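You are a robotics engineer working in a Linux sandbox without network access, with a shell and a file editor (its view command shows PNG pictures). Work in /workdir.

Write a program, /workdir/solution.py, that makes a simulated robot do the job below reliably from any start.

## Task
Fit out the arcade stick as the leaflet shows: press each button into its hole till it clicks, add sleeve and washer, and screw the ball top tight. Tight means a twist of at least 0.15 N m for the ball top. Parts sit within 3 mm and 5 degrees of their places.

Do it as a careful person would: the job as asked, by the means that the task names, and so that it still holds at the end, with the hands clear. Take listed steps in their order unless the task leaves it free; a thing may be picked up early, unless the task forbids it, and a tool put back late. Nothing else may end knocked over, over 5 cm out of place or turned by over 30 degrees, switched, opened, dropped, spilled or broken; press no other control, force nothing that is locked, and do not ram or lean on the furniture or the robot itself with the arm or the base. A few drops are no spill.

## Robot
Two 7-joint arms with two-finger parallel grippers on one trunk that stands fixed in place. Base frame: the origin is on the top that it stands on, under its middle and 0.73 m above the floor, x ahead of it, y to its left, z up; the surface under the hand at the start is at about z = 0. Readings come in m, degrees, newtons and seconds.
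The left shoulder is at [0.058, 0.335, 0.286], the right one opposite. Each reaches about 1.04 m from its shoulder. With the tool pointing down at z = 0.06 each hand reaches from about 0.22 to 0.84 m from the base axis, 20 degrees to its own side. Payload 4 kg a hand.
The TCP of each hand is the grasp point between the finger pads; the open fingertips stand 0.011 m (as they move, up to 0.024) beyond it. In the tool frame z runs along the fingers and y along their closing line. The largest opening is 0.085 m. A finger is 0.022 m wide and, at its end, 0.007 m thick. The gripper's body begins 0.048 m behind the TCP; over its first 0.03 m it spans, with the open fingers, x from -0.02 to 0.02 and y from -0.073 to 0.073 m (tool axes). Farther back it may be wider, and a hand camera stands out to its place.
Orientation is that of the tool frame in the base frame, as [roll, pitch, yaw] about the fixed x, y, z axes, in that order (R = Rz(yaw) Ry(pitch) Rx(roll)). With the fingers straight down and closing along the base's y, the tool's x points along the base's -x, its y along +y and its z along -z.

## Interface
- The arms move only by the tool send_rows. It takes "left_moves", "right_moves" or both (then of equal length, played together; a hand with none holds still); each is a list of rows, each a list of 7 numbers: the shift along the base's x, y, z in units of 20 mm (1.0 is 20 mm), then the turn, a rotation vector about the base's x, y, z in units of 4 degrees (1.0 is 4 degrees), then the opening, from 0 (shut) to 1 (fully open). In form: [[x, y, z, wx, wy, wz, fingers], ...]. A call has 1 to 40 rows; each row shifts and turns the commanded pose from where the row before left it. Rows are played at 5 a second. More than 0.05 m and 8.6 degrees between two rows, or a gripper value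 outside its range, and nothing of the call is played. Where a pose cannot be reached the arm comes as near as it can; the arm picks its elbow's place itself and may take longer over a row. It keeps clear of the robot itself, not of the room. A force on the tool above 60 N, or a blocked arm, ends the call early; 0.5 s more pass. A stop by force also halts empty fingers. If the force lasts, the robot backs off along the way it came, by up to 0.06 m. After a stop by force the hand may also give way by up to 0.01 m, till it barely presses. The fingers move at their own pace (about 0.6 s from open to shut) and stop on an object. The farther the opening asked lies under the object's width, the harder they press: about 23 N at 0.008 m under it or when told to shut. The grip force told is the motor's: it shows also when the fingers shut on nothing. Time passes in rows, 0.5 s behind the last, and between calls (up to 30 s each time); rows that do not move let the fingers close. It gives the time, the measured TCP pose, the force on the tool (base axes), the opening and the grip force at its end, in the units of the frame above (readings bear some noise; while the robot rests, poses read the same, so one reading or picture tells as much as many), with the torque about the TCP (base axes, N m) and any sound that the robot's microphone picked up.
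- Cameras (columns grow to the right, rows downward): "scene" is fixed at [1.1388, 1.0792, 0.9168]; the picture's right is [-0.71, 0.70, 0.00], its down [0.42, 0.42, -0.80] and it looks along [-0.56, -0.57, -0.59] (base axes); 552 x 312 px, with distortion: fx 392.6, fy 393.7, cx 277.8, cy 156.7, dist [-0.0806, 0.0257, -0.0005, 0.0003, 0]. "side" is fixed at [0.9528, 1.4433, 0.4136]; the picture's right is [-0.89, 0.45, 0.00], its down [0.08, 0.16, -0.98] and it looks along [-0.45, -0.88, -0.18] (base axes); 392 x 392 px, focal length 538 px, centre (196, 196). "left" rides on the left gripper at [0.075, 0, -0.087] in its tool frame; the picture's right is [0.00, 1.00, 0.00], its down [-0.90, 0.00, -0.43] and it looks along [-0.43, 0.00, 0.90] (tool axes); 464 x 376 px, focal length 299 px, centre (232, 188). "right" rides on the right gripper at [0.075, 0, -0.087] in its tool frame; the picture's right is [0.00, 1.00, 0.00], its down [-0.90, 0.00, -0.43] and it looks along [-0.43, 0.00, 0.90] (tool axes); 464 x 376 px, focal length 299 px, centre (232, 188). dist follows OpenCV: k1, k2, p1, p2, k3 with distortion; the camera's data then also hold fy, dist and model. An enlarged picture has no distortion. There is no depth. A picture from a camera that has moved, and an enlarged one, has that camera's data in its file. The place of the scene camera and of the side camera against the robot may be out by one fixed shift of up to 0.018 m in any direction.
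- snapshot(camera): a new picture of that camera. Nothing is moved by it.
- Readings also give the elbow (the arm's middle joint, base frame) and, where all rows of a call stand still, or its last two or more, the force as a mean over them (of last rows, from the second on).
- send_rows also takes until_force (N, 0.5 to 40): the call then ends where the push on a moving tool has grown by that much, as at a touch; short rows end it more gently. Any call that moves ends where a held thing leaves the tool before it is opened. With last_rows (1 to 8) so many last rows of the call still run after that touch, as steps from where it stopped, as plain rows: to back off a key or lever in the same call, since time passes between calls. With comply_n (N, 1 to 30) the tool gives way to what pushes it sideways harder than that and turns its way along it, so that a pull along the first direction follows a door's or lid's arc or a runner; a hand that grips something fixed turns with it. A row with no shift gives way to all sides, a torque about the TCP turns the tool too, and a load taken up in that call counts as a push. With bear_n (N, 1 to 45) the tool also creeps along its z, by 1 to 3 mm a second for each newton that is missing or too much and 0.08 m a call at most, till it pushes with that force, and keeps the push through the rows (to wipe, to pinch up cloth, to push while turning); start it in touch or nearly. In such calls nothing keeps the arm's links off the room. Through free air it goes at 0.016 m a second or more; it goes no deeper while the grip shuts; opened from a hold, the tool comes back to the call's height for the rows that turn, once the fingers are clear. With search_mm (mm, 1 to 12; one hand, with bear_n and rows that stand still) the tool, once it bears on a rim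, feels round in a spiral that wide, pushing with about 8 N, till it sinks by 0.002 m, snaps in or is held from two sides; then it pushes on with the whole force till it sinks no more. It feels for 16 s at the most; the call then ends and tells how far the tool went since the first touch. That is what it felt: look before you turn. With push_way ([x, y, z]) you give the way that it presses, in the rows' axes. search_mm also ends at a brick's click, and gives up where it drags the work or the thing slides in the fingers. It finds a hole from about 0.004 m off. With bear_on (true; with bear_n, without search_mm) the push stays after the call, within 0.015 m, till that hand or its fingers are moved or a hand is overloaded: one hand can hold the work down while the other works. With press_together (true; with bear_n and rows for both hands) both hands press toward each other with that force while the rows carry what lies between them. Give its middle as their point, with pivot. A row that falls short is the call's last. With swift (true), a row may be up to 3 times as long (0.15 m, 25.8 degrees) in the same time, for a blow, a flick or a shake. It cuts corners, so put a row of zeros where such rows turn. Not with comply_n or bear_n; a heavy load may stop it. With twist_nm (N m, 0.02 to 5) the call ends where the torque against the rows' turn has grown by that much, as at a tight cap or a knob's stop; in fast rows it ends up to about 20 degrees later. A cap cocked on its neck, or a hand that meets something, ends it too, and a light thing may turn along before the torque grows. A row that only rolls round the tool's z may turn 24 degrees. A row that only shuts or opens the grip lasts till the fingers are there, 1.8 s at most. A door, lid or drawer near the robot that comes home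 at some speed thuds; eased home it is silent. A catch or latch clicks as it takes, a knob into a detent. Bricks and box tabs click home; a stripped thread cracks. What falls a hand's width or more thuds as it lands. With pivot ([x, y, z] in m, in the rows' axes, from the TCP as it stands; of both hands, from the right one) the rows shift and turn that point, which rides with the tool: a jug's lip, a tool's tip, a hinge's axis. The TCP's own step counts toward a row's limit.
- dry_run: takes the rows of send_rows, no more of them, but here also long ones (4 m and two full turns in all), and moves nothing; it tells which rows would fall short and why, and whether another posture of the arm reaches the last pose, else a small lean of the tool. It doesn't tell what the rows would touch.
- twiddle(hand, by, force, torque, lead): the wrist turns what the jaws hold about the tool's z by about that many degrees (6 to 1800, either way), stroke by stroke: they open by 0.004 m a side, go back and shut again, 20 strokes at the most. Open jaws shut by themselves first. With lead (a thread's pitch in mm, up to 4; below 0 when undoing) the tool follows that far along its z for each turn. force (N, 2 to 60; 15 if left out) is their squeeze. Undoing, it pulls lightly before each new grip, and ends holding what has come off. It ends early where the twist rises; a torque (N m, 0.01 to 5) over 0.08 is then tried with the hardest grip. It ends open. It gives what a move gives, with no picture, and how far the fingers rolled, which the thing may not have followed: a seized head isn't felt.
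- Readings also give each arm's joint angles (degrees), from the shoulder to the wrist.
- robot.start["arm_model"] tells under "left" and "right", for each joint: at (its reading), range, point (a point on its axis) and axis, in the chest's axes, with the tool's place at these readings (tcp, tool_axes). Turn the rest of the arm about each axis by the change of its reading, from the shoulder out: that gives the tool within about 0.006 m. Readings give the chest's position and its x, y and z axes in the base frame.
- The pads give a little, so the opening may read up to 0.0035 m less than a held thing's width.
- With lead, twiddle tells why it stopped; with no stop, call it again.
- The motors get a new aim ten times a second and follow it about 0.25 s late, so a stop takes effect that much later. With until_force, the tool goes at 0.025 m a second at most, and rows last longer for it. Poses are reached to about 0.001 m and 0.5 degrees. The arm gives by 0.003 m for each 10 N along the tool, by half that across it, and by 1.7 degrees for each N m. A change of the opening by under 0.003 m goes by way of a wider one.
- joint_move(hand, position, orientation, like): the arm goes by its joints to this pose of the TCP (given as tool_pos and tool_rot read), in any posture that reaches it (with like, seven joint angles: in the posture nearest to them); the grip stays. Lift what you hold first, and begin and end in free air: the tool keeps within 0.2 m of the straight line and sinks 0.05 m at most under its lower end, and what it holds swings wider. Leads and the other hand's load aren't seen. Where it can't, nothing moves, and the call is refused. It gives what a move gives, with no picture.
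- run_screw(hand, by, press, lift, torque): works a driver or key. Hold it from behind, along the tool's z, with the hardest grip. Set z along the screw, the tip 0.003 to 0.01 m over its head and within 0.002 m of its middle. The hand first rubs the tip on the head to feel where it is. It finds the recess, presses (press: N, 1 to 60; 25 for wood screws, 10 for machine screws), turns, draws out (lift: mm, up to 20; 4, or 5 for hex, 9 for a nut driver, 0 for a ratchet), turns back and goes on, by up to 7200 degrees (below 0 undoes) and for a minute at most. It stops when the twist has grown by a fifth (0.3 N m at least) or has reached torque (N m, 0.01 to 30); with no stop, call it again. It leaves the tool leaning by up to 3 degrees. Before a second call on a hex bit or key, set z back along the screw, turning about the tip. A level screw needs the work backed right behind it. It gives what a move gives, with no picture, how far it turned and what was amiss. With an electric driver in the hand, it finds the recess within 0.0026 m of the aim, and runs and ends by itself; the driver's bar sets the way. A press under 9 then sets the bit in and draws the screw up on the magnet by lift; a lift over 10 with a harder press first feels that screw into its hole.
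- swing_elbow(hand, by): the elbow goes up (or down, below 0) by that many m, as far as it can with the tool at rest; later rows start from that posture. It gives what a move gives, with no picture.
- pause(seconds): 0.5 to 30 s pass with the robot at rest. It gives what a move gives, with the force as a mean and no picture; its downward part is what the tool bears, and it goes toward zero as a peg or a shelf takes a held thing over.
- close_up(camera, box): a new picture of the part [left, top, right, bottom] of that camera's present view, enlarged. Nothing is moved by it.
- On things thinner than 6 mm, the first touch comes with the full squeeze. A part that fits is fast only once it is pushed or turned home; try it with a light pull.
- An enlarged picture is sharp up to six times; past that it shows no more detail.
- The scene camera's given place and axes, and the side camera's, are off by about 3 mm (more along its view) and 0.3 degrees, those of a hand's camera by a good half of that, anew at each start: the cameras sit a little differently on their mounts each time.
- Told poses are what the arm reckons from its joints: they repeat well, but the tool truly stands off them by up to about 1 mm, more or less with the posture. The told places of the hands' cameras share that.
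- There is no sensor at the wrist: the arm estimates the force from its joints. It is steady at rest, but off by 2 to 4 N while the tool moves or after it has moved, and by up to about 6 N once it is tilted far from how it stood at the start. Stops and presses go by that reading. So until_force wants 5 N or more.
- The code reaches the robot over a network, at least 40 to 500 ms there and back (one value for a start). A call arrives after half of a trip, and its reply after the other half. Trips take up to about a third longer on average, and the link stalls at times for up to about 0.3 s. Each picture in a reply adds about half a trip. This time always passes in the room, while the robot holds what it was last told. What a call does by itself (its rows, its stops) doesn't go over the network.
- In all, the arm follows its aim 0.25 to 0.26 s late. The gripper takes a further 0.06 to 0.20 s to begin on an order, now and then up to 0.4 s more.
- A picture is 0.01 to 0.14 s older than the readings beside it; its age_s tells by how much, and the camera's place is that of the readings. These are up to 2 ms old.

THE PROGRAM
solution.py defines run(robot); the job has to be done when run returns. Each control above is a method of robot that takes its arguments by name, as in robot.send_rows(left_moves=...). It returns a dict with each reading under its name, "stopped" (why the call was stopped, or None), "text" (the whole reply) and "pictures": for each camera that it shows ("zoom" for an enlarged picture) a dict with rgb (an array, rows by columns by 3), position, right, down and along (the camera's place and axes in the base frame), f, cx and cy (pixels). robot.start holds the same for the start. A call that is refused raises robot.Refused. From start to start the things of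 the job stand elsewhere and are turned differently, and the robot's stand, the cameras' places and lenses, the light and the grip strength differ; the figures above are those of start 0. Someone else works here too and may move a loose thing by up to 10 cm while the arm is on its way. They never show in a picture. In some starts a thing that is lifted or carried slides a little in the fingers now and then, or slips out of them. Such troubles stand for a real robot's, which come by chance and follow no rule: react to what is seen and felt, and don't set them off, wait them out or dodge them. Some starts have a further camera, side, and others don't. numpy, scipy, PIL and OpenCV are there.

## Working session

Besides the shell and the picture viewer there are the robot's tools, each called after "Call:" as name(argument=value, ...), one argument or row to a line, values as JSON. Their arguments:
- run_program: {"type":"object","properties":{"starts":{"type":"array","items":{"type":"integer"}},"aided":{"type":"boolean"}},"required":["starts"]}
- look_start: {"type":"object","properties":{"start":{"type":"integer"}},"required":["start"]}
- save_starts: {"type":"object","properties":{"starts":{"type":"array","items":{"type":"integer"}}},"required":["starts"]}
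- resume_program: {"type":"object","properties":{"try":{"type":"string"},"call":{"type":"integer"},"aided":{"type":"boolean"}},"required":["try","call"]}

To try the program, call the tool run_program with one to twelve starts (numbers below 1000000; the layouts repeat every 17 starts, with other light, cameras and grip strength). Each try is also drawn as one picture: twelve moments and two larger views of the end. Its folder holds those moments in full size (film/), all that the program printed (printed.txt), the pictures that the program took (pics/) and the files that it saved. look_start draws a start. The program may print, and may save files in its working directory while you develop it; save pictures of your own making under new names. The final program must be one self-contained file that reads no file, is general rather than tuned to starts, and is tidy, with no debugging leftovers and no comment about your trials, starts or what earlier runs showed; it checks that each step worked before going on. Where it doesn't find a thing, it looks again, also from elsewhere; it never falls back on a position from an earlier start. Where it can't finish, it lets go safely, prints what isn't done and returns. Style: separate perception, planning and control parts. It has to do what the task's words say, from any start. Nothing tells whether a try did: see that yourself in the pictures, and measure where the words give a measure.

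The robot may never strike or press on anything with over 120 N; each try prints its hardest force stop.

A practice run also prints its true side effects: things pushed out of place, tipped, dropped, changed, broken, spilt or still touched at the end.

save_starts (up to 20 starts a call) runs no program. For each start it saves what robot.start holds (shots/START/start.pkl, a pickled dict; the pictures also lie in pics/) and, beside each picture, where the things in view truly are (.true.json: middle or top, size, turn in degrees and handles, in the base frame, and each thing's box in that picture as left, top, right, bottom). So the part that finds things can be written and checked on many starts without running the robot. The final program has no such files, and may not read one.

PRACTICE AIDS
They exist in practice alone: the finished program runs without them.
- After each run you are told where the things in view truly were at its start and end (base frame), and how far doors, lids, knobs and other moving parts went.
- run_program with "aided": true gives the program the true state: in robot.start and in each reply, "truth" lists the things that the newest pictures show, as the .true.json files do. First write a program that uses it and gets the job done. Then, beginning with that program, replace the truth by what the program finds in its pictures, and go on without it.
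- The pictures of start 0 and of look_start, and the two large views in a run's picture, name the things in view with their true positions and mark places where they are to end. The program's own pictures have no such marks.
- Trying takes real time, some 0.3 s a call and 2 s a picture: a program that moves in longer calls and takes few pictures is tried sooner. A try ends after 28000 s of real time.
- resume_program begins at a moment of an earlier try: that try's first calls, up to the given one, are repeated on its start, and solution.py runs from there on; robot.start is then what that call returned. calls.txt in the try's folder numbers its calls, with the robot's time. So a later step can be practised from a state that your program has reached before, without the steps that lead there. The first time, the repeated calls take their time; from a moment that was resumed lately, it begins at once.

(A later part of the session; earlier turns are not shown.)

```bash
cd /workdir; mkdir -p tmp; python3 -c "
import json,pickle
for s in range(17):
    d=pickle.load(open(f'shots/{s}/start.pkl','rb'))
    print('==',s,d['left_tool_pos'],d['left_tool_rot'],d['right_tool_pos'],d['right_tool_rot'],d['chest position'],list(d['pictures']), d['pictures']['scene']['position'])
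    t=json.load(open(f'shots/{s}/pics/000_scene.true.json'))
    for x in t['things']:
        print('   ',x['name'].ljust(22),x['centre'],x.get('size'),x.get('yaw'),x.get('tilt'),x.get('foot_top_z'))
"
```

```text
== 0 [0.4454, 0.6349, 0.2709] [180.0, 0.0, -180.0] [0.3636, -0.2578, 0.244] [172.3, 27.6, 178.1] [-0.0002, 0.0001, 0.2858] ['scene', 'right', 'left', 'side'] [1.1388 1.0792 0.9168]
    arcade stick case      [0.559, 0.412, 0.05] [0.29, 0.196, 0.087] -121.0 0 [0.006, 0.093]
    shaft sleeve           [0.202, 0.105, 0.022] [0.013, 0.013, 0.032] -111.0 0 [0.006, 0.038]
    dust washer            [0.422, 0.146, 0.016] [0.036, 0.036, 0.002] -135.0 0 [0.015, 0.017]
    small start button     [0.168, 0.223, 0.022] [0.027, 0.027, 0.032] -9.0 0 [0.006, 0.038]
    red push button        [0.101, 0.04, 0.016] [0.033, 0.033, 0.032] -163.0 0 [0.0, 0.032]
    yellow push button     [0.38, 0.052, 0.022] [0.033, 0.033, 0.032] 136.0 0 [0.006, 0.038]
    green push button      [0.135, 0.236, 0.016] [0.033, 0.033, 0.032] -148.0 85 [-0.005, 0.036]
    blue push button       [0.28, 0.249, 0.022] [0.033, 0.033, 0.032] 165.0 0 [0.006, 0.038]
    white push button      [0.346, 0.228, 0.022] [0.033, 0.033, 0.032] -118.0 0 [0.006, 0.038]
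    blue push button       [0.289, 0.349, 0.022] [0.033, 0.033, 0.032] 134.0 0 [0.006, 0.038]
    red push button        [0.324, -0.04, 0.022] [0.033, 0.033, 0.032] -144.0 0 [0.006, 0.038]
    yellow push button     [0.269, 0.132, 0.022] [0.033, 0.033, 0.032] -102.0 0 [0.006, 0.038]
    ball top               [0.226, 0.035, 0.023] [0.033, 0.033, 0.033] 78.0 0 [0.006, 0.039]
    orange t-shirt         [0.155, -0.108, 0.032] None None None None
    project mat            [0.449, 0.286, 0.008] [0.72, 0.32, 0.015] -135.0 0 [0.0, 0.015]
== 1 [0.4031, 0.483, 0.2999] [-180.0, 0.0, 180.0] [0.4518, 0.0868, 0.2989] [-180.0, 0.1, 180.0] [-0.0001, -0.0001, 0.2859] ['scene', 'right', 'left', 'side'] [ 0.061  -0.2466  0.7628]
    arcade stick case      [0.31, 0.466, 0.05] [0.29, 0.196, 0.087] 55.0 2 [0.001, 0.098]
    shaft sleeve           [0.544, 0.074, 0.006] [0.013, 0.013, 0.032] -90.0 90 [0.0, 0.013]
    dust washer            [0.445, 0.252, 0.016] [0.036, 0.036, 0.002] -90.0 0 [0.015, 0.017]
    small start button     [0.278, 0.139, 0.022] [0.027, 0.027, 0.032] 110.0 0 [0.006, 0.038]
    red push button        [0.193, 0.202, 0.019] [0.033, 0.033, 0.032] 66.0 18 [-0.003, 0.041]
    yellow push button     [0.52, 0.031, 0.022] [0.033, 0.033, 0.032] -93.0 0 [0.006, 0.038]
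    green push button      [0.465, 0.056, 0.022] [0.033, 0.033, 0.032] -112.0 0 [0.006, 0.038]
    blue push button       [0.055, 0.153, 0.016] [0.033, 0.033, 0.032] 141.0 0 [0.0, 0.032]
    white push button      [0.398, 0.188, 0.022] [0.033, 0.033, 0.032] -112.0 0 [0.006, 0.038]
    blue push button       [0.361, 0.254, 0.022] [0.033, 0.033, 0.032] -134.0 0 [0.006, 0.038]
    red push button        [0.345, 0.197, 0.022] [0.033, 0.033, 0.032] 8.0 0 [0.006, 0.038]
    yellow push button     [0.231, 0.15, 0.022] [0.033, 0.033, 0.032] -179.0 0 [0.006, 0.038]
    ball top               [0.499, 0.178, 0.023] [0.033, 0.033, 0.033] -131.0 0 [0.006, 0.039]
    project mat            [0.365, 0.37, 0.008] [0.72, 0.32, 0.015] -90.0 0 [0.0, 0.015]
    arcade stick leaflet   [0.642, 0.381, 0.133] [0.42, 0.193, 0.265] -90.0 0 [0.0, 0.265]
    orange t-shirt         [0.436, -0.117, 0.032] None None None None
== 2 [0.4845, 0.5518, 0.3086] [180.0, 0.0, -180.0] [0.374, 0.0398, 0.2866] [180.0, 0.1, -179.9] [-0.0001, 0.0003, 0.2859] ['scene', 'right', 'left', 'side'] [-0.2515  0.0693  0.7155]
    arcade stick case      [0.548, 0.412, 0.05] [0.29, 0.196, 0.087] -118.0 0 [0.006, 0.093]
    shaft sleeve           [0.216, 0.259, 0.022] [0.013, 0.013, 0.032] -67.0 0 [0.006, 0.038]
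    dust washer            [0.422, 0.147, 0.016] [0.036, 0.036, 0.002] -135.0 0 [0.015, 0.017]
    small start button     [0.368, 0.196, 0.022] [0.027, 0.027, 0.032] 164.0 0 [0.006, 0.038]
    red push button        [0.255, 0.11, 0.022] [0.033, 0.033, 0.032] -37.0 0 [0.006, 0.038]
    yellow push button     [0.455, 0.093, 0.022] [0.033, 0.033, 0.032] 139.0 0 [0.006, 0.038]
    green push button      [0.189, 0.178, 0.022] [0.033, 0.033, 0.032] 144.0 0 [0.006, 0.038]
    blue push button       [0.295, 0.357, 0.022] [0.033, 0.033, 0.032] -88.0 0 [0.006, 0.038]
    white push button      [0.397, 0.05, 0.022] [0.033, 0.033, 0.032] 137.0 0 [0.006, 0.038]
    blue push button       [0.351, 0.096, 0.022] [0.033, 0.033, 0.032] -74.0 0 [0.006, 0.038]
    red push button        [0.243, 0.008, 0.022] [0.033, 0.033, 0.032] -88.0 0 [0.006, 0.038]
    yellow push button     [0.154, 0.236, 0.019] [0.033, 0.033, 0.032] 41.0 16 [-0.001, 0.039]
    ball top               [0.373, 0.299, 0.023] [0.033, 0.033, 0.033] 40.0 0 [0.006, 0.039]
    arcade stick leaflet   [0.641, 0.095, 0.133] [0.42, 0.193, 0.265] -135.0 0 [0.0, 0.265]
    orange t-shirt         [0.155, -0.108, 0.032] None None None None
    project mat            [0.449, 0.287, 0.008] [0.72, 0.32, 0.015] -135.0 0 [0.0, 0.015]
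== 3 [0.3784, 0.5587, 0.325] [-180.0, 0.0, -180.0] [0.3633, -0.2577, 0.2439] [172.3, 27.6, 178.1] [0.0001, -0.0, 0.2857] ['scene', 'right', 'left', 'side'] [-0.1853  0.099   0.9509]
    arcade stick case      [0.513, 0.343, 0.05] [0.29, 0.196, 0.087] -135.0 0 [0.006, 0.093]
    shaft sleeve           [0.193, 0.023, 0.016] [0.013, 0.013, 0.032] -26.0 0 [0.0, 0.032]
    dust washer            [0.422, 0.146, 0.016] [0.036, 0.036, 0.002] -135.0 0 [0.015, 0.017]
    small start button     [0.367, 0.22, 0.022] [0.027, 0.027, 0.032] -62.0 0 [0.006, 0.038]
    red push button        [0.252, 0.358, 0.016] [0.033, 0.033, 0.032] 35.0 85 [-0.009, 0.04]
    yellow push button     [0.296, 0.105, 0.022] [0.033, 0.033, 0.032] 91.0 0 [0.006, 0.038]
    green push button      [0.228, 0.284, 0.022] [0.033, 0.033, 0.032] 109.0 0 [0.006, 0.038]
    blue push button       [0.256, 0.164, 0.022] [0.033, 0.033, 0.032] 120.0 0 [0.006, 0.038]
    white push button      [0.34, 0.37, 0.022] [0.033, 0.033, 0.032] 58.0 0 [0.006, 0.038]
    blue push button       [0.351, 0.025, 0.022] [0.033, 0.033, 0.032] 104.0 0 [0.006, 0.038]
    red push button        [0.186, 0.367, 0.016] [0.033, 0.033, 0.032] 105.0 0 [0.0, 0.032]
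    yellow push button     [0.414, 0.057, 0.022] [0.033, 0.033, 0.032] 129.0 0 [0.006, 0.038]
    ball top               [0.55, 0.191, 0.023] [0.033, 0.033, 0.033] 68.0 0 [0.006, 0.039]
    orange t-shirt         [0.155, -0.108, 0.032] None None None None
    project mat            [0.449, 0.286, 0.008] [0.72, 0.32, 0.015] -135.0 0 [0.0, 0.015]
== 4 [0.4555, 0.4098, 0.3058] [180.0, 0.0, -179.9] [0.3721, -0.0565, 0.2434] [179.8, 0.1, -179.9] [-0.0001, -0.0002, 0.2858] ['scene', 'right', 'left', 'side'] [-0.268   0.0865  0.7919]
    arcade stick case      [0.577, 0.303, 0.05] [0.29, 0.196, 0.087] -130.0 0 [0.006, 0.093]
    shaft sleeve           [0.236, -0.004, 0.022] [0.013, 0.013, 0.032] 68.0 0 [0.006, 0.038]
    dust washer            [0.422, 0.076, 0.016] [0.036, 0.036, 0.002] -135.0 0 [0.015, 0.017]
    small start button     [0.206, -0.096, 0.013] [0.027, 0.027, 0.032] -62.0 85 [-0.006, 0.031]
    red push button        [0.197, -0.04, 0.022] [0.033, 0.033, 0.032] -75.0 0 [0.006, 0.038]
    yellow push button     [0.129, 0.251, 0.016] [0.033, 0.033, 0.032] 36.0 0 [0.0, 0.032]
    green push button      [0.35, -0.125, 0.019] [0.033, 0.033, 0.032] -37.0 19 [-0.002, 0.04]
    blue push button       [0.321, -0.027, 0.022] [0.033, 0.033, 0.032] -167.0 0 [0.006, 0.038]
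    white push button      [0.341, 0.314, 0.022] [0.033, 0.033, 0.032] 163.0 0 [0.006, 0.038]
    blue push button       [0.158, 0.102, 0.022] [0.033, 0.033, 0.032] -25.0 0 [0.006, 0.038]
    red push button        [0.371, -0.075, 0.022] [0.033, 0.033, 0.032] 43.0 0 [0.006, 0.038]
    yellow push button     [0.242, 0.142, 0.022] [0.033, 0.033, 0.032] 126.0 0 [0.006, 0.038]
    ball top               [0.362, 0.134, 0.023] [0.033, 0.033, 0.033] -75.0 0 [0.006, 0.039]
    orange t-shirt         [0.155, -0.178, 0.032] None None None None
    arcade stick leaflet   [0.661, 0.033, 0.133] [0.42, 0.193, 0.265] -135.0 0 [0.0, 0.265]
    project mat            [0.449, 0.216, 0.008] [0.72, 0.32, 0.015] -135.0 0 [0.0, 0.015]
== 5 [0.4664, 0.5921, 0.2812] [180.0, 0.0, -180.0] [0.3736, -0.3354, 0.244] [179.9, 28.6, 179.9] [0.0001, 0.0, 0.2856] ['scene', 'right', 'left', 'side'] [-0.2203  0.0952  0.9598]
    arcade stick case      [0.54, 0.379, 0.05] [0.29, 0.196, 0.087] 1.0 2 [0.002, 0.098]
    shaft sleeve           [0.395, -0.023, 0.022] [0.013, 0.013, 0.032] 127.0 0 [0.006, 0.038]
    dust washer            [0.457, 0.111, 0.016] [0.036, 0.036, 0.002] -135.0 0 [0.015, 0.017]
    small start button     [0.44, 0.038, 0.022] [0.027, 0.027, 0.032] 130.0 0 [0.006, 0.038]
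    red push button        [0.253, 0.156, 0.022] [0.033, 0.033, 0.032] 32.0 0 [0.006, 0.038]
    yellow push button     [0.324, 0.136, 0.022] [0.033, 0.033, 0.032] 104.0 0 [0.006, 0.038]
    green push button      [0.362, 0.212, 0.022] [0.033, 0.033, 0.032] -39.0 0 [0.006, 0.038]
    blue push button       [0.285, 0.081, 0.022] [0.033, 0.033, 0.032] -79.0 0 [0.006, 0.038]
    white push button      [0.204, 0.245, 0.016] [0.033, 0.033, 0.032] 44.0 85 [-0.008, 0.04]
    blue push button       [0.144, 0.191, 0.016] [0.033, 0.033, 0.032] 39.0 85 [-0.009, 0.04]
    red push button        [0.276, 0.252, 0.022] [0.033, 0.033, 0.032] 134.0 0 [0.006, 0.038]
    yellow push button     [0.338, -0.096, 0.022] [0.033, 0.033, 0.032] 135.0 0 [0.006, 0.038]
    ball top               [0.24, 0.016, 0.023] [0.033, 0.033, 0.033] -130.0 0 [0.006, 0.039]
    orange t-shirt         [0.19, -0.143, 0.032] None None None None
    project mat            [0.484, 0.251, 0.008] [0.72, 0.32, 0.015] -135.0 0 [0.0, 0.015]
== 6 [0.448, 0.3075, 0.3505] [180.0, 0.0, 180.0] [0.4482, -0.1014, 0.2804] [-180.0, 0.0, -180.0] [-0.0001, -0.0001, 0.2858] ['scene', 'right', 'left', 'side'] [0.126  0.8273 0.702 ]
    arcade stick case      [0.336, 0.356, 0.05] [0.29, 0.196, 0.087] 101.0 0 [0.006, 0.093]
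    shaft sleeve           [0.208, -0.151, 0.022] [0.013, 0.013, 0.032] -57.0 0 [0.006, 0.038]
    dust washer            [0.445, 0.052, 0.016] [0.036, 0.036, 0.002] -90.0 0 [0.015, 0.017]
    small start button     [0.408, -0.153, 0.022] [0.027, 0.027, 0.032] -127.0 0 [0.006, 0.038]
    red push button        [0.501, -0.057, 0.022] [0.033, 0.033, 0.032] -161.0 0 [0.006, 0.038]
    yellow push button     [0.507, 0.154, 0.022] [0.033, 0.033, 0.032] 108.0 0 [0.006, 0.038]
    green push button      [0.437, 0.135, 0.022] [0.033, 0.033, 0.032] 158.0 0 [0.006, 0.038]
    blue push button       [0.246, -0.22, 0.016] [0.033, 0.033, 0.032] -2.0 85 [-0.008, 0.04]
    white push button      [0.578, -0.105, 0.016] [0.033, 0.033, 0.032] -146.0 0 [0.0, 0.032]
    blue push button       [0.223, 0.146, 0.022] [0.033, 0.033, 0.032] 54.0 0 [0.006, 0.038]
    red push button        [0.272, -0.11, 0.022] [0.033, 0.033, 0.032] 94.0 0 [0.006, 0.038]
    yellow push button     [0.211, -0.08, 0.022] [0.033, 0.033, 0.032] 54.0 0 [0.006, 0.038]
    ball top               [0.524, -0.183, 0.023] [0.033, 0.033, 0.033] 81.0 0 [0.006, 0.039]
    orange t-shirt         [0.436, -0.317, 0.032] None None None None
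    arcade stick leaflet   [0.637, 0.17, 0.133] [0.42, 0.193, 0.265] -90.0 0 [0.0, 0.265]
    project mat            [0.365, 0.17, 0.008] [0.72, 0.32, 0.015] -90.0 0 [0.0, 0.015]
== 7 [0.4183, 0.4912, 0.312] [-180.0, 0.1, 180.0] [0.3641, -0.2576, 0.2441] [180.0, 0.1, -179.9] [0.0001, 0.0002, 0.2858] ['scene', 'right', 'left', 'side'] [-0.3471  0.2045  0.7688]
    arcade stick case      [0.561, 0.286, 0.05] [0.29, 0.196, 0.087] -145.0 0 [0.006, 0.093]
    shaft sleeve           [0.414, 0.031, 0.022] [0.013, 0.013, 0.032] 44.0 0 [0.006, 0.038]
    dust washer            [0.422, 0.076, 0.016] [0.036, 0.036, 0.002] -135.0 0 [0.015, 0.017]
    small start button     [0.332, 0.095, 0.022] [0.027, 0.027, 0.032] 161.0 0 [0.006, 0.038]
    red push button        [0.209, 0.062, 0.022] [0.033, 0.033, 0.032] 73.0 0 [0.006, 0.038]
    yellow push button     [0.293, 0.163, 0.022] [0.033, 0.033, 0.032] -141.0 0 [0.006, 0.038]
    green push button      [0.325, 0.303, 0.022] [0.033, 0.033, 0.032] 16.0 0 [0.006, 0.038]
    blue push button       [0.195, 0.287, 0.016] [0.033, 0.033, 0.032] -82.0 0 [0.0, 0.032]
    white push button      [0.142, 0.111, 0.022] [0.033, 0.033, 0.032] 114.0 0 [0.006, 0.038]
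    blue push button       [0.302, -0.033, 0.022] [0.033, 0.033, 0.032] 46.0 0 [0.006, 0.038]
    red push button        [0.223, 0.145, 0.022] [0.033, 0.033, 0.032] 98.0 0 [0.006, 0.038]
    yellow push button     [0.366, -0.063, 0.022] [0.033, 0.033, 0.032] 38.0 0 [0.006, 0.038]
    ball top               [0.163, 0.211, 0.016] [0.033, 0.033, 0.033] 57.0 93 [-0.004, 0.036]
    orange t-shirt         [0.155, -0.179, 0.032] None None None None
    project mat            [0.449, 0.216, 0.008] [0.72, 0.32, 0.015] -135.0 0 [0.0, 0.015]
    arcade stick leaflet   [0.644, 0.015, 0.133] [0.42, 0.193, 0.265] -135.0 0 [0.0, 0.265]
== 8 [0.4405, 0.4464, 0.2895] [179.9, 0.0, 180.0] [0.3736, -0.3354, 0.2442] [-180.0, 28.7, -180.0] [0.0, -0.0, 0.2857] ['scene', 'right', 'left', 'side'] [1.1261 0.7707 1.0734]
    arcade stick case      [0.504, 0.362, 0.05] [0.29, 0.196, 0.087] -117.0 2 [0.002, 0.097]
    shaft sleeve           [0.226, 0.338, 0.016] [0.013, 0.013, 0.032] 85.0 0 [0.0, 0.032]
    dust washer            [0.457, 0.111, 0.016] [0.036, 0.036, 0.002] -135.0 0 [0.015, 0.017]
    small start button     [0.419, -0.094, 0.016] [0.027, 0.027, 0.032] 40.0 0 [0.0, 0.032]
    red push button        [0.249, 0.124, 0.022] [0.033, 0.033, 0.032] -21.0 0 [0.006, 0.038]
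    yellow push button     [0.185, 0.156, 0.022] [0.033, 0.033, 0.032] 174.0 0 [0.006, 0.038]
    green push button      [0.361, 0.105, 0.022] [0.033, 0.033, 0.032] -80.0 0 [0.006, 0.038]
    blue push button       [0.192, 0.306, 0.016] [0.033, 0.033, 0.032] -114.0 0 [0.0, 0.032]
    white push button      [0.335, 0.233, 0.022] [0.033, 0.033, 0.032] 154.0 0 [0.006, 0.038]
    blue push button       [0.458, 0.03, 0.022] [0.033, 0.033, 0.032] 80.0 0 [0.006, 0.038]
    red push button        [0.38, 0.181, 0.022] [0.033, 0.033, 0.032] -3.0 0 [0.006, 0.038]
    yellow push button     [0.375, -0.023, 0.022] [0.033, 0.033, 0.032] 3.0 0 [0.006, 0.038]
    ball top               [0.193, 0.042, 0.023] [0.033, 0.033, 0.033] -33.0 0 [0.006, 0.039]
    orange t-shirt         [0.19, -0.143, 0.032] None None None None
    project mat            [0.484, 0.251, 0.008] [0.72, 0.32, 0.015] -135.0 0 [0.0, 0.015]
== 9 [0.4136, 0.4713, 0.2656] [-179.9, 0.1, -180.0] [0.3642, -0.2575, 0.2441] [180.0, 0.1, -180.0] [-0.0, 0.0001, 0.2858] ['scene', 'right', 'left', 'side'] [-0.1262  0.1907  0.9349]
    arcade stick case      [0.514, 0.359, 0.05] [0.29, 0.196, 0.087] -147.0 0 [0.006, 0.093]
    shaft sleeve           [0.107, 0.07, 0.022] [0.013, 0.013, 0.032] 100.0 0 [0.006, 0.038]
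    dust washer            [0.422, 0.076, 0.016] [0.036, 0.036, 0.002] -135.0 0 [0.015, 0.017]
    small start button     [0.402, -0.004, 0.022] [0.027, 0.027, 0.032] 167.0 0 [0.006, 0.038]
    red push button        [0.2, -0.009, 0.022] [0.033, 0.033, 0.032] 51.0 0 [0.006, 0.038]
    yellow push button     [0.359, 0.086, 0.022] [0.033, 0.033, 0.032] 52.0 0 [0.006, 0.038]
    green push button      [0.227, 0.122, 0.022] [0.033, 0.033, 0.032] -130.0 0 [0.006, 0.038]
    blue push button       [0.292, 0.218, 0.022] [0.033, 0.033, 0.032] 53.0 0 [0.006, 0.038]
    white push button      [0.203, 0.217, 0.019] [0.033, 0.033, 0.032] 114.0 15 [-0.002, 0.039]
    blue push button       [0.311, 0.163, 0.022] [0.033, 0.033, 0.032] 40.0 0 [0.006, 0.038]
    red push button        [0.221, 0.333, 0.016] [0.033, 0.033, 0.032] 16.0 0 [0.0, 0.032]
    yellow push button     [0.346, -0.106, 0.022] [0.033, 0.033, 0.032] 87.0 0 [0.006, 0.038]
    ball top               [0.292, 0.097, 0.023] [0.033, 0.033, 0.033] 48.0 0 [0.006, 0.039]
    orange t-shirt         [0.155, -0.179, 0.032] None None None None
    project mat            [0.449, 0.216, 0.008] [0.72, 0.32, 0.015] -135.0 0 [0.0, 0.015]
    arcade stick leaflet   [0.654, 0.024, 0.133] [0.42, 0.193, 0.265] -135.0 0 [0.0, 0.265]
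== 10 [0.3875, 0.5845, 0.3259] [180.0, 0.0, 180.0] [0.3716, 0.0596, 0.2431] [180.0, 0.0, 180.0] [-0.0001, 0.0001, 0.2856] ['scene', 'right', 'left', 'side'] [ 0.0123 -0.3275  0.7521]
    arcade stick case      [0.302, 0.568, 0.05] [0.29, 0.196, 0.087] 9.0 0 [0.006, 0.093]
    shaft sleeve           [0.192, 0.427, 0.022] [0.013, 0.013, 0.032] -15.0 0 [0.006, 0.038]
    dust washer            [0.395, 0.302, 0.016] [0.036, 0.036, 0.002] -90.0 0 [0.015, 0.017]
    small start button     [-0.001, 0.252, 0.016] [0.027, 0.027, 0.032] 11.0 0 [0.0, 0.032]
    red push button        [0.194, 0.167, 0.022] [0.033, 0.033, 0.032] 80.0 0 [0.006, 0.038]
    yellow push button     [0.174, 0.092, 0.022] [0.033, 0.033, 0.032] 172.0 0 [0.006, 0.038]
    green push button      [0.34, 0.289, 0.022] [0.033, 0.033, 0.032] -108.0 0 [0.006, 0.038]
    blue push button       [0.383, 0.405, 0.022] [0.033, 0.033, 0.032] 152.0 0 [0.006, 0.038]
    white push button      [0.276, 0.316, 0.022] [0.033, 0.033, 0.032] 35.0 0 [0.006, 0.038]
    blue push button       [0.337, 0.178, 0.022] [0.033, 0.033, 0.032] -38.0 0 [0.006, 0.038]
    red push button        [0.515, 0.148, 0.016] [0.033, 0.033, 0.032] 74.0 85 [-0.007, 0.038]
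    yellow push button     [0.177, 0.24, 0.022] [0.033, 0.033, 0.032] -174.0 0 [0.006, 0.038]
    ball top               [0.25, 0.235, 0.023] [0.033, 0.033, 0.033] -68.0 0 [0.006, 0.039]
    orange t-shirt         [0.386, -0.067, 0.032] None None None None
    arcade stick leaflet   [0.587, 0.42, 0.133] [0.42, 0.193, 0.265] -90.0 0 [0.0, 0.265]
    project mat            [0.315, 0.42, 0.008] [0.72, 0.32, 0.015] -90.0 0 [0.0, 0.015]
== 11 [0.4427, 0.1242, 0.2868] [180.0, 0.0, -180.0] [0.4309, -0.3314, 0.2993] [-180.0, 0.1, 179.9] [0.0002, -0.0, 0.2858] ['scene', 'right', 'left', 'side'] [ 0.4852 -0.9378  0.9246]
    arcade stick case      [0.32, 0.23, 0.05] [0.29, 0.196, 0.087] -7.0 1 [0.003, 0.097]
    shaft sleeve           [0.414, -0.17, 0.022] [0.013, 0.013, 0.032] -45.0 0 [0.006, 0.038]
    dust washer            [0.445, -0.048, 0.016] [0.036, 0.036, 0.002] -90.0 0 [0.015, 0.017]
    small start button     [0.468, -0.272, 0.022] [0.027, 0.027, 0.032] 47.0 0 [0.006, 0.038]
    red push button        [0.148, -0.199, 0.016] [0.033, 0.033, 0.032] 88.0 0 [0.0, 0.032]
    yellow push button     [0.522, -0.285, 0.022] [0.033, 0.033, 0.032] -127.0 0 [0.006, 0.038]
    green push button      [0.387, -0.26, 0.022] [0.033, 0.033, 0.032] 24.0 0 [0.006, 0.038]
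    blue push button       [0.223, -0.055, 0.022] [0.033, 0.033, 0.032] 169.0 0 [0.006, 0.038]
    white push button      [0.333, -0.041, 0.022] [0.033, 0.033, 0.032] 117.0 0 [0.006, 0.038]
    blue push button       [0.21, -0.217, 0.022] [0.033, 0.033, 0.032] 8.0 0 [0.006, 0.038]
    red push button        [0.216, -0.112, 0.022] [0.033, 0.033, 0.032] 30.0 0 [0.006, 0.038]
    yellow push button     [0.313, -0.172, 0.022] [0.033, 0.033, 0.032] 84.0 0 [0.006, 0.038]
    ball top               [0.518, -0.178, 0.023] [0.033, 0.033, 0.033] 113.0 0 [0.006, 0.039]
    orange t-shirt         [0.436, -0.417, 0.032] None None None None
    arcade stick leaflet   [0.637, 0.07, 0.133] [0.42, 0.193, 0.265] -90.0 0 [0.0, 0.265]
    project mat            [0.365, 0.07, 0.008] [0.72, 0.32, 0.015] -90.0 0 [0.0, 0.015]
== 12 [0.4092, 0.2106, 0.3192] [-180.0, 0.0, -179.9] [0.5045, -0.2027, 0.279] [-180.0, 0.1, 180.0] [0.0001, 0.0001, 0.2859] ['scene', 'right', 'left', 'side'] [-0.1157 -0.3256  0.8833]
    arcade stick case      [0.294, 0.284, 0.05] [0.29, 0.196, 0.087] 42.0 2 [0.001, 0.098]
    shaft sleeve           [0.228, -0.105, 0.022] [0.013, 0.013, 0.032] -88.0 0 [0.006, 0.038]
    dust washer            [0.445, 0.052, 0.016] [0.036, 0.036, 0.002] -90.0 0 [0.015, 0.017]
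    small start button     [0.192, -0.05, 0.016] [0.027, 0.027, 0.032] 104.0 0 [0.0, 0.032]
    red push button        [0.496, -0.108, 0.022] [0.033, 0.033, 0.032] -74.0 0 [0.006, 0.038]
    yellow push button     [0.37, -0.102, 0.022] [0.033, 0.033, 0.032] -178.0 0 [0.006, 0.038]
    green push button      [0.196, -0.234, 0.016] [0.033, 0.033, 0.032] -120.0 0 [0.0, 0.032]
    blue push button       [0.302, -0.09, 0.022] [0.033, 0.033, 0.032] 80.0 0 [0.006, 0.038]
    white push button      [0.219, 0.009, 0.022] [0.033, 0.033, 0.032] -82.0 0 [0.006, 0.038]
    blue push button       [0.422, -0.126, 0.022] [0.033, 0.033, 0.032] -24.0 0 [0.006, 0.038]
    red push button        [0.136, -0.113, 0.016] [0.033, 0.033, 0.032] -110.0 0 [0.0, 0.032]
    yellow push button     [0.477, -0.162, 0.022] [0.033, 0.033, 0.032] -80.0 0 [0.006, 0.038]
    ball top               [0.401, -0.008, 0.023] [0.033, 0.033, 0.033] 27.0 0 [0.006, 0.039]
    orange t-shirt         [0.436, -0.317, 0.032] None None None None
    project mat            [0.365, 0.17, 0.008] [0.72, 0.32, 0.015] -90.0 0 [0.0, 0.015]
    arcade stick leaflet   [0.645, 0.161, 0.133] [0.42, 0.193, 0.265] -90.0 0 [0.0, 0.265]
== 13 [0.3741, 0.3942, 0.3143] [-180.0, 0.1, -180.0] [0.3641, -0.2575, 0.2442] [180.0, 0.1, -180.0] [0.0001, -0.0002, 0.2856] ['scene', 'right', 'left', 'side'] [0.4894 0.9415 0.7604]
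    arcade stick case      [0.444, 0.298, 0.05] [0.29, 0.196, 0.087] -61.0 1 [0.002, 0.097]
    shaft sleeve           [0.448, 0.045, 0.022] [0.013, 0.013, 0.032] 60.0 0 [0.006, 0.038]
    dust washer            [0.422, 0.076, 0.016] [0.036, 0.036, 0.002] -135.0 0 [0.015, 0.017]
    small start button     [0.303, 0.197, 0.022] [0.027, 0.027, 0.032] -135.0 0 [0.006, 0.038]
    red push button        [0.18, 0.112, 0.022] [0.033, 0.033, 0.032] 105.0 0 [0.006, 0.038]
    yellow push button     [0.268, 0.118, 0.022] [0.033, 0.033, 0.032] -147.0 0 [0.006, 0.038]
    green push button      [0.22, 0.074, 0.022] [0.033, 0.033, 0.032] 48.0 0 [0.006, 0.038]
    blue push button       [0.293, 0.052, 0.022] [0.033, 0.033, 0.032] -70.0 0 [0.006, 0.038]
    white push button      [0.361, -0.045, 0.022] [0.033, 0.033, 0.032] 92.0 0 [0.006, 0.038]
    blue push button       [0.15, 0.304, 0.016] [0.033, 0.033, 0.032] -120.0 0 [0.0, 0.032]
    red push button        [0.321, -0.103, 0.022] [0.033, 0.033, 0.032] -118.0 0 [0.006, 0.038]
    yellow push button     [0.14, -0.001, 0.019] [0.033, 0.033, 0.032] 163.0 18 [-0.003, 0.041]
    ball top               [0.257, 0.218, 0.023] [0.033, 0.033, 0.033] -38.0 0 [0.006, 0.039]
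    orange t-shirt         [0.155, -0.179, 0.032] None None None None
    project mat            [0.449, 0.216, 0.008] [0.72, 0.32, 0.015] -135.0 0 [0.0, 0.015]
    arcade stick leaflet   [0.641, 0.024, 0.133] [0.42, 0.193, 0.265] -135.0 0 [0.0, 0.265]
== 14 [0.4591, 0.5328, 0.3262] [179.9, 0.0, -179.9] [0.3641, -0.2575, 0.2444] [-180.0, 0.1, -180.0] [0.0001, 0.0, 0.2858] ['scene', 'right', 'left', 'side'] [0.5729 1.0094 0.6299]
    arcade stick case      [0.518, 0.378, 0.05] [0.29, 0.196, 0.087] 176.0 0 [0.006, 0.093]
    shaft sleeve           [0.195, 0.146, 0.022] [0.013, 0.013, 0.032] 79.0 0 [0.006, 0.038]
    dust washer            [0.422, 0.076, 0.016] [0.036, 0.036, 0.002] -135.0 0 [0.015, 0.017]
    small start button     [0.089, 0.007, 0.013] [0.027, 0.027, 0.032] -30.0 85 [-0.006, 0.031]
    red push button        [0.1, 0.224, 0.016] [0.033, 0.033, 0.032] -82.0 0 [0.0, 0.032]
    yellow push button     [0.191, 0.262, 0.016] [0.033, 0.033, 0.032] 153.0 0 [0.0, 0.032]
    green push button      [0.377, -0.049, 0.022] [0.033, 0.033, 0.032] 94.0 0 [0.006, 0.038]
    blue push button       [0.178, 0.098, 0.022] [0.033, 0.033, 0.032] 167.0 0 [0.006, 0.038]
    white push button      [0.26, -0.014, 0.022] [0.033, 0.033, 0.032] -128.0 0 [0.006, 0.038]
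    blue push button       [0.24, 0.201, 0.022] [0.033, 0.033, 0.032] 59.0 0 [0.006, 0.038]
    red push button        [0.385, 0.127, 0.022] [0.033, 0.033, 0.032] 16.0 0 [0.006, 0.038]
    yellow push button     [0.247, 0.089, 0.022] [0.033, 0.033, 0.032] 30.0 0 [0.006, 0.038]
    ball top               [0.322, 0.266, 0.023] [0.033, 0.033, 0.033] -83.0 0 [0.006, 0.039]
    orange t-shirt         [0.155, -0.179, 0.032] None None None None
== 15 [0.447, 0.502, 0.3189] [180.0, 0.0, 180.0] [0.364, -0.2577, 0.244] [180.0, 0.1, -180.0] [0.0002, 0.0001, 0.2858] ['scene', 'right', 'left', 'side'] [0.3497 1.0326 0.7456]
    arcade stick case      [0.492, 0.324, 0.05] [0.29, 0.196, 0.087] -99.0 2 [0.002, 0.098]
    shaft sleeve           [0.156, 0.113, 0.022] [0.013, 0.013, 0.032] 143.0 0 [0.006, 0.038]
    dust washer            [0.422, 0.076, 0.016] [0.036, 0.036, 0.002] -135.0 0 [0.015, 0.017]
    small start button     [0.269, 0.235, 0.022] [0.027, 0.027, 0.032] 145.0 0 [0.006, 0.038]
    red push button        [0.171, -0.056, 0.016] [0.033, 0.033, 0.032] 120.0 0 [0.0, 0.032]
    yellow push button     [0.359, -0.049, 0.022] [0.033, 0.033, 0.032] -56.0 0 [0.006, 0.038]
    green push button      [0.112, 0.254, 0.016] [0.033, 0.033, 0.032] -152.0 0 [0.0, 0.032]
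    blue push button       [0.178, 0.308, 0.016] [0.033, 0.033, 0.032] -37.0 0 [0.0, 0.032]
    white push button      [0.2, 0.169, 0.022] [0.033, 0.033, 0.032] -2.0 0 [0.006, 0.038]
    blue push button       [0.235, 0.097, 0.022] [0.033, 0.033, 0.032] -129.0 0 [0.006, 0.038]
    red push button        [0.28, 0.021, 0.022] [0.033, 0.033, 0.032] 25.0 0 [0.006, 0.038]
    yellow push button     [0.346, 0.059, 0.022] [0.033, 0.033, 0.032] 54.0 0 [0.006, 0.038]
    ball top               [0.315, -0.116, 0.023] [0.033, 0.033, 0.033] -121.0 0 [0.006, 0.039]
    orange t-shirt         [0.155, -0.179, 0.032] None None None None
    project mat            [0.449, 0.216, 0.008] [0.72, 0.32, 0.015] -135.0 0 [0.0, 0.015]
    arcade stick leaflet   [0.641, 0.024, 0.133] [0.42, 0.193, 0.265] -135.0 0 [0.0, 0.265]
== 16 [0.3824, 0.4776, 0.319] [180.0, -0.1, -180.0] [0.3734, -0.3358, 0.2443] [-179.9, 28.6, -179.9] [-0.0001, 0.0001, 0.2858] ['scene', 'right', 'left', 'side'] [-0.1252  0.21    0.9616]
    arcade stick case      [0.613, 0.401, 0.05] [0.29, 0.196, 0.087] 21.0 0 [0.006, 0.093]
    shaft sleeve           [0.421, 0.005, 0.022] [0.013, 0.013, 0.032] -64.0 0 [0.006, 0.038]
    dust washer            [0.457, 0.111, 0.016] [0.036, 0.036, 0.002] -135.0 0 [0.015, 0.017]
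    small start button     [0.34, 0.011, 0.022] [0.027, 0.027, 0.032] -100.0 0 [0.006, 0.038]
    red push button        [0.383, 0.279, 0.022] [0.033, 0.033, 0.032] 100.0 0 [0.006, 0.038]
    yellow push button     [0.23, 0.318, 0.016] [0.033, 0.033, 0.032] -75.0 0 [0.0, 0.032]
    green push button      [0.401, -0.049, 0.022] [0.033, 0.033, 0.032] 53.0 0 [0.006, 0.038]
    blue push button       [0.29, -0.104, 0.017] [0.033, 0.033, 0.032] -40.0 78 [-0.004, 0.038]
    white push button      [0.142, 0.101, 0.022] [0.033, 0.033, 0.032] -47.0 0 [0.006, 0.038]
    blue push button       [0.424, 0.226, 0.022] [0.033, 0.033, 0.032] 121.0 0 [0.006, 0.038]
    red push button        [0.486, 0.059, 0.022] [0.033, 0.033, 0.032] -46.0 0 [0.006, 0.038]
    yellow push button     [0.356, 0.124, 0.022] [0.033, 0.033, 0.032] 7.0 0 [0.006, 0.038]
    ball top               [0.21, 0.2, 0.023] [0.033, 0.033, 0.033] -89.0 0 [0.006, 0.039]
    orange t-shirt         [0.19, -0.143, 0.032] None None None None
    project mat            [0.484, 0.251, 0.008] [0.72, 0.32, 0.015] -135.0 0 [0.0, 0.015]
```

```bash
cd /workdir; python3 -c "
import cv2,numpy as np
ims=[cv2.imread(f'shots/{s}/pics/000_scene.png') for s in range(17)]
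print([i.shape for i in ims])
ims=[cv2.resize(i,(552,312)) for i in ims]
for k,i in enumerate(ims): cv2.putText(i,str(k),(5,25),0,0.8,(0,255,255),2)
ims.append(np.zeros_like(ims[0]))
cv2.imwrite('tmp/a.png',np.vstack([np.hstack(ims[r*3:r*3+3]) for r in range(3)]))
cv2.imwrite('tmp/b.png',np.vstack([np.hstack(ims[9+r*3:9+r*3+3]) for r in range(3)]))
"
```

```text
[(312, 552, 3), (312, 552, 3), (312, 552, 3), (312, 552, 3), (312, 552, 3), (312, 552, 3), (312, 552, 3), (312, 552, 3), (312, 552, 3), (312, 552, 3), (312, 552, 3), (312, 552, 3), (312, 552, 3), (312, 552, 3), (312, 552, 3), (312, 552, 3), (312, 552, 3)]
```

View /workdir/tmp/a.png

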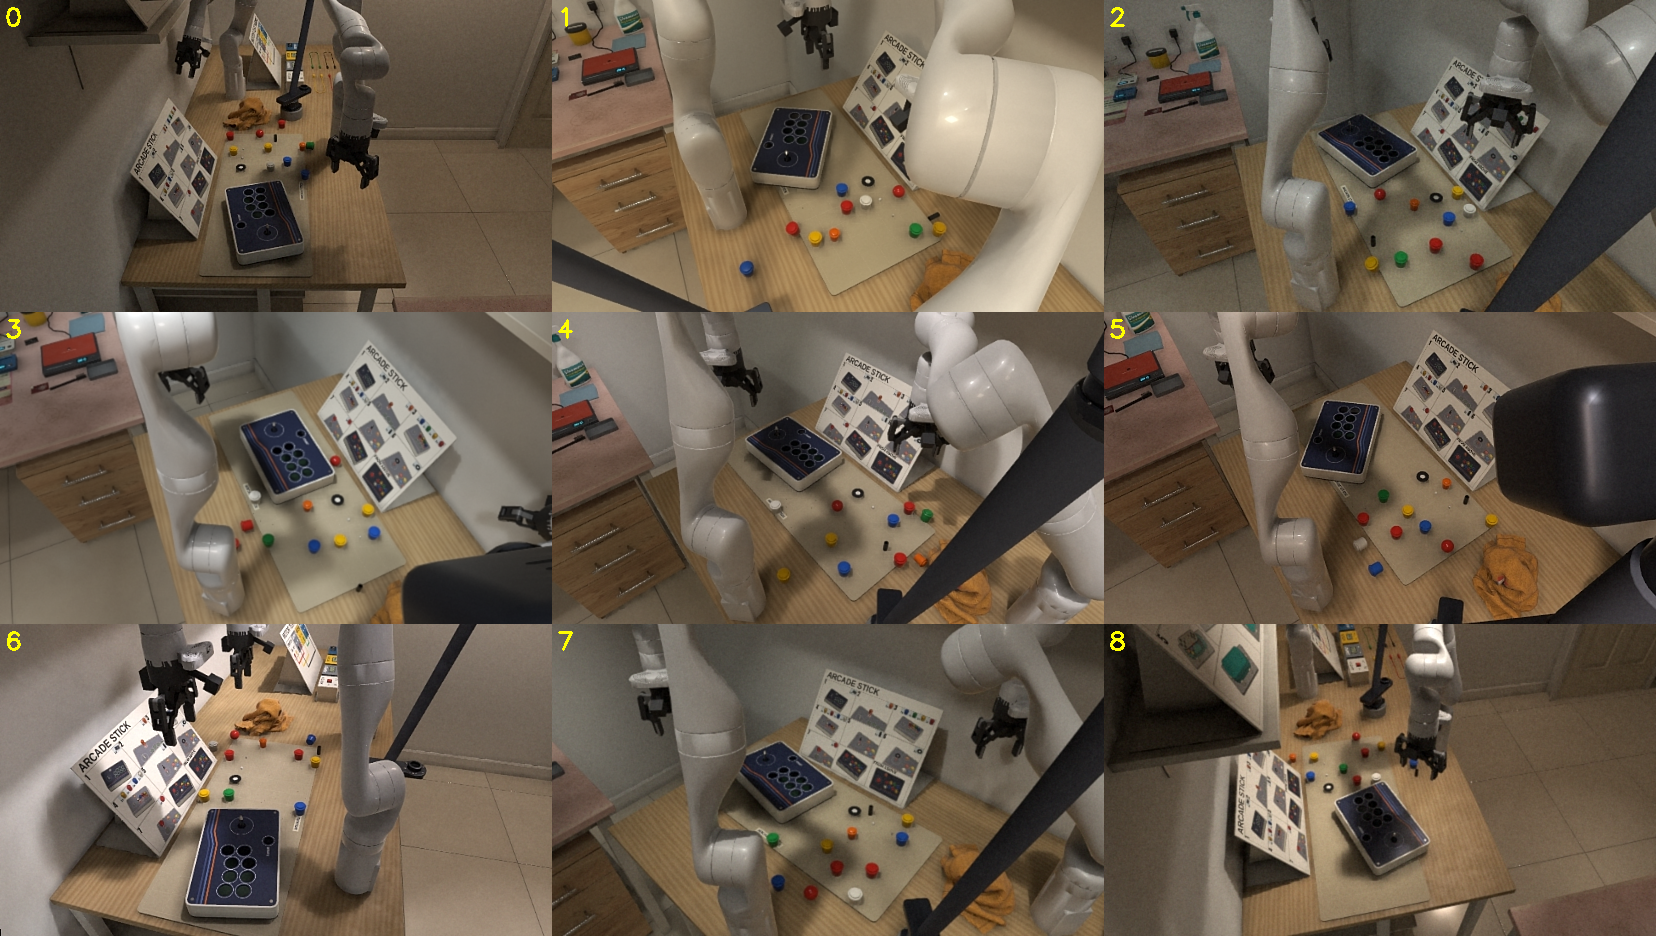

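View /workdir/tmp/b.png

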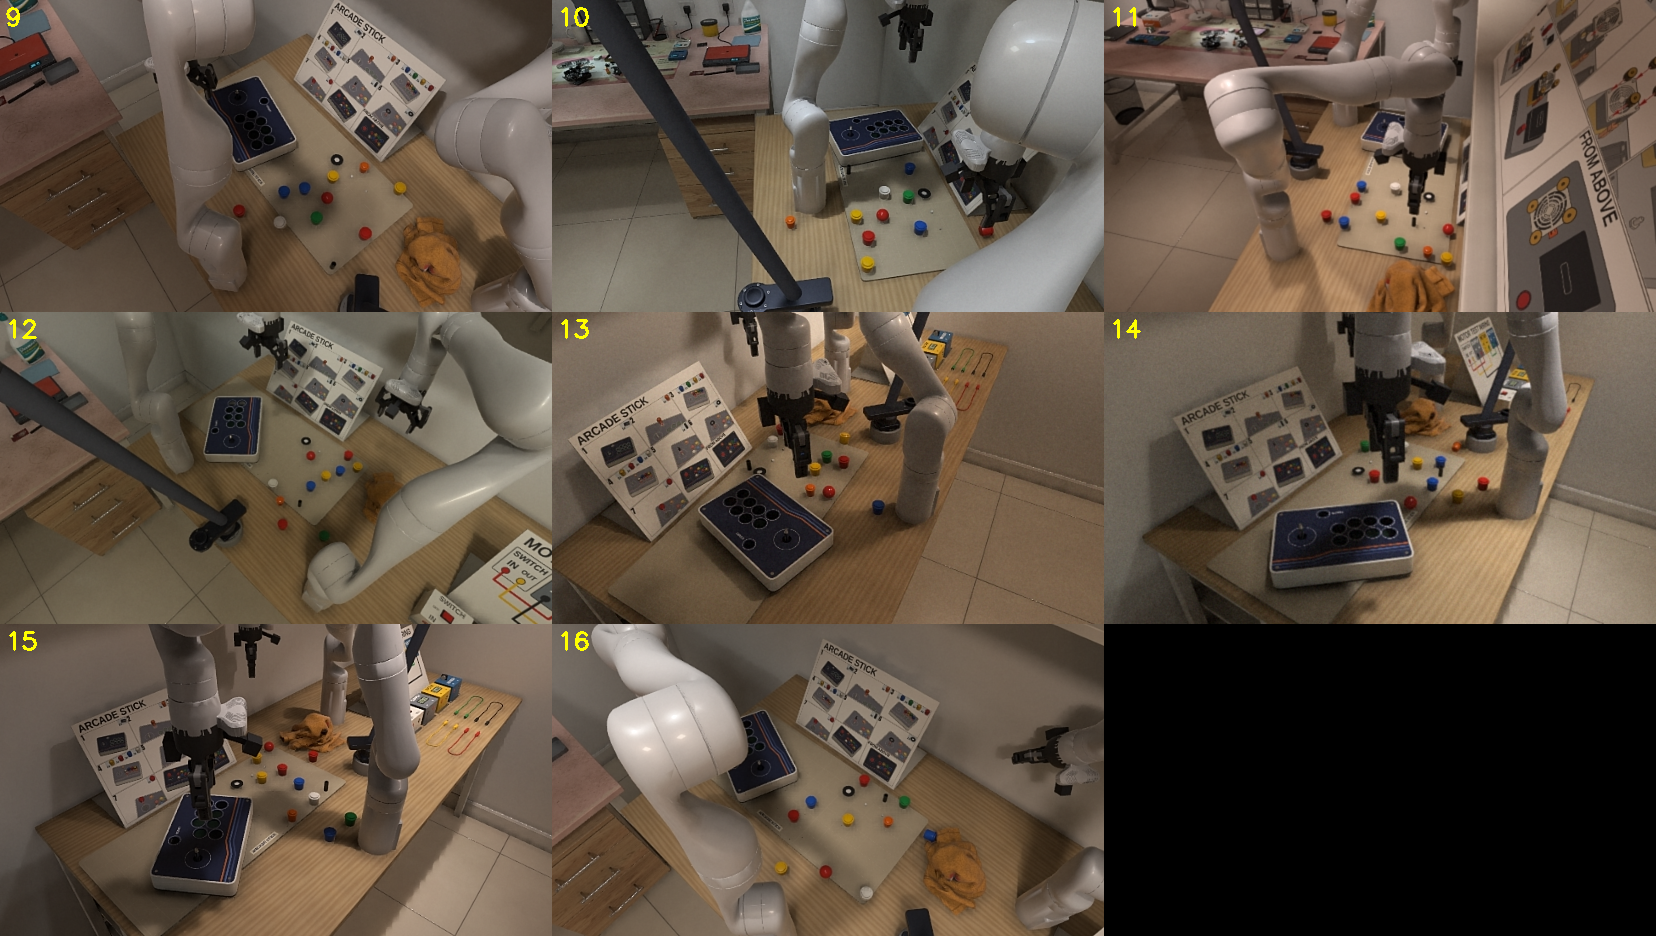

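```bash
cd /workdir; cat > solution.py <<'EOF'
import numpy as np, cv2
def run(robot):
    print(robot.start.keys())
    print([m for m in dir(robot) if not m.startswith('_')])
    for i,box in enumerate([[240,40,400,190],[255,45,330,110],[310,55,390,125],[245,85,320,150],[300,100,380,185]]):
        r=robot.close_up(camera='scene',box=box)
        p=r['pictures']['zoom']
        print({k:(v if k!='rgb' else v.shape) for k,v in p.items()})
        print(r['text'])
        cv2.imwrite(f'z{i}.png',p['rgb'][:,:,::-1])
    print(r.get('truth'))
EOF
```

```text
(no output)
```

Call:
run_program(
  starts=[7],
  aided=true,
)

```text
start 7: the program ran to its end; ended at 2 s after 5 calls; force stops 0; side effects: none; picture: runs/002_start7/film.png
truly, at the start (base frame, m): arcade stick case middle [0.561, 0.286, 0.05], turned -145.0 degrees; shaft sleeve middle [0.414, 0.031, 0.022], turned 44.0 degrees; dust washer middle [0.422, 0.076, 0.016], turned -135.0 degrees; small start button middle [0.332, 0.095, 0.022], turned 161.0 degrees; red push button middle [0.209, 0.062, 0.022], turned 73.0 degrees; yellow push button middle [0.293, 0.163, 0.022], turned -141.0 degrees; green push button middle [0.325, 0.303, 0.022], turned 16.0 degrees; blue push button middle [0.195, 0.287, 0.016], turned -82.0 degrees; white push button middle [0.142, 0.111, 0.022], turned 114.0 degrees; blue push button middle [0.302, -0.033, 0.022], turned 46.0 degrees; red push button middle [0.223, 0.145, 0.022], turned 98.0 degrees; yellow push button middle [0.366, -0.063, 0.022], turned 38.0 degrees; ball top middle [0.163, 0.211, 0.016], turned 57.0 degrees; orange t-shirt middle [0.155, -0.179, 0.032], its own corners (two of the hem, then the upper outer ends) [[0.102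, -0.238, 0.001], [0.147, -0.181, 0.001], [0.259, -0.213, 0.001], [0.062, -0.163, 0.001]], the middle of its top edge [0.23, -0.135, 0.005], 20% lying open; project mat middle [0.449, 0.216, 0.008], turned -135.0 degrees; arcade stick leaflet middle [0.644, 0.015, 0.133], turned -135.0 degrees
truly, at the end (base frame, m): arcade stick case middle [0.561, 0.286, 0.05], turned -145.0 degrees; shaft sleeve middle [0.414, 0.031, 0.022], turned 44.0 degrees; dust washer middle [0.422, 0.076, 0.016], turned -135.0 degrees; small start button middle [0.332, 0.095, 0.022], turned 161.0 degrees; red push button middle [0.209, 0.062, 0.022], turned 73.0 degrees; yellow push button middle [0.293, 0.163, 0.022], turned -141.0 degrees; green push button middle [0.325, 0.303, 0.022], turned 16.0 degrees; blue push button middle [0.195, 0.287, 0.016], turned -82.0 degrees; white push button middle [0.142, 0.111, 0.022], turned 114.0 degrees; blue push button middle [0.302, -0.033, 0.022], turned 46.0 degrees; red push button middle [0.223, 0.145, 0.022], turned 98.0 degrees; yellow push button middle [0.366, -0.063, 0.022], turned 38.0 degrees; ball top middle [0.163, 0.211, 0.016], turned 57.0 degrees; orange t-shirt middle [0.155, -0.179, 0.032], its own corners (two of the hem, then the upper outer ends) [[0.102, -0.238, 0.001], [0.147, -0.181, 0.001], [0.259, -0.213, 0.001], [0.062, -0.163, 0.001]], the middle of its top edge [0.23, -0.135, 0.005], 20% lying open; project mat middle [0.449, 0.216, 0.008], turned -135.0 degrees; arcade stick leaflet middle [0.644, 0.015, 0.133], turned -135.0 degrees
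size': [0.29, 0.196, 0.087], 'yaw': -145.0, 'tilt': 0, 'foot_top_z': [0.006, 0.093]}, {'name': 'shaft sleeve', 'centre': [0.414, 0.031, 0.022], 'size': [0.013, 0.013, 0.032], 'yaw': 44.0, 'tilt': 0, 'foot_top_z': [0.006, 0.038]}, {'name': 'dust washer', 'centre': [0.422, 0.076, 0.016], 'size': [0.036, 0.036, 0.002], 'yaw': -135.0, 'tilt': 0, 'foot_top_z': [0.015, 0.017]}, {'name': 'small start button', 'centre': [0.332, 0.095, 0.022], 'size': [0.027, 0.027, 0.032], 'yaw': 161.0, 'tilt': 0, 'foot_top_z': [0.006, 0.038]}, {'name': 'red push button', 'centre': [0.209, 0.062, 0.022], 'size': [0.033, 0.033, 0.032], 'yaw': 73.0, 'tilt': 0, 'foot_top_z': [0.006, 0.038]}, {'name': 'yellow push button', 'centre': [0.293, 0.163, 0.022], 'size': [0.033, 0.033, 0.032], 'yaw': -141.0, 'tilt': 0, 'foot_top_z': [0.006, 0.038]}, {'name': 'green push button', 'centre': [0.325, 0.303, 0.022], 'size': [0.033, 0.033, 0.032], 'yaw': 16.0, 'tilt': 0, 'foot_top_z': [0.006, 0.038]}, {'name': 'blue push button', 'centre': [0.195, 0.287, 0.016], 'size': [0.033, 0.033, 0.032], 'yaw': -82.0, 'tilt': 0, 'foot_top_z': [0.0, 0.032]}, {'name': 'white push button', 'centre': [0.142, 0.111, 0.022], 'size': [0.033, 0.033, 0.032], 'yaw': 114.0, 'tilt': 0, 'foot_top_z': [0.006, 0.038]}, {'name': 'blue push button', 'centre': [0.302, -0.033, 0.022], 'size': [0.033, 0.033, 0.032], 'yaw': 46.0, 'tilt': 0, 'foot_top_z': [0.006, 0.038]}, {'name': 'red push button', 'centre': [0.223, 0.145, 0.022], 'size': [0.033, 0.033, 0.032], 'yaw': 98.0, 'tilt': 0, 'foot_top_z': [0.006, 0.038]}, {'name': 'yellow push button', 'centre': [0.366, -0.063, 0.022], 'size': [0.033, 0.033, 0.032], 'yaw': 38.0, 'tilt': 0, 'foot_top_z': [0.006, 0.038]}, {'name': 'ball top', 'centre': [0.163, 0.211, 0.016], 'size': [0.033, 0.033, 0.033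], 'yaw': 57.0, 'tilt': 93, 'foot_top_z': [-0.004, 0.036]}, {'name': 'orange t-shirt', 'centre': [0.155, -0.179, 0.032], 'corners': [[0.256, -0.14, 0.002], [0.034, -0.158, 0.004], [0.047, -0.214, 0.004], [0.271, -0.228, 0.008]], 'top_z': 0.111, 'own_corners': [[0.102, -0.238, 0.001], [0.147, -0.181, 0.001], [0.259, -0.213, 0.001], [0.062, -0.163, 0.001]], 'lies_open': 0.2, 'neck': [0.23, -0.135, 0.005]}, {'name': 'project mat', 'centre': [0.449, 0.216, 0.008], 'size': [0.72, 0.32, 0.015], 'yaw': -135.0, 'tilt': 0, 'foot_top_z': [0.0, 0.015]}, {'name': 'arcade stick leaflet', 'centre': [0.644, 0.015, 0.133], 'size': [0.42, 0.193, 0.265], 'yaw': -135.0, 'tilt': 0, 'foot_top_z': [0.0, 0.265]}]
```

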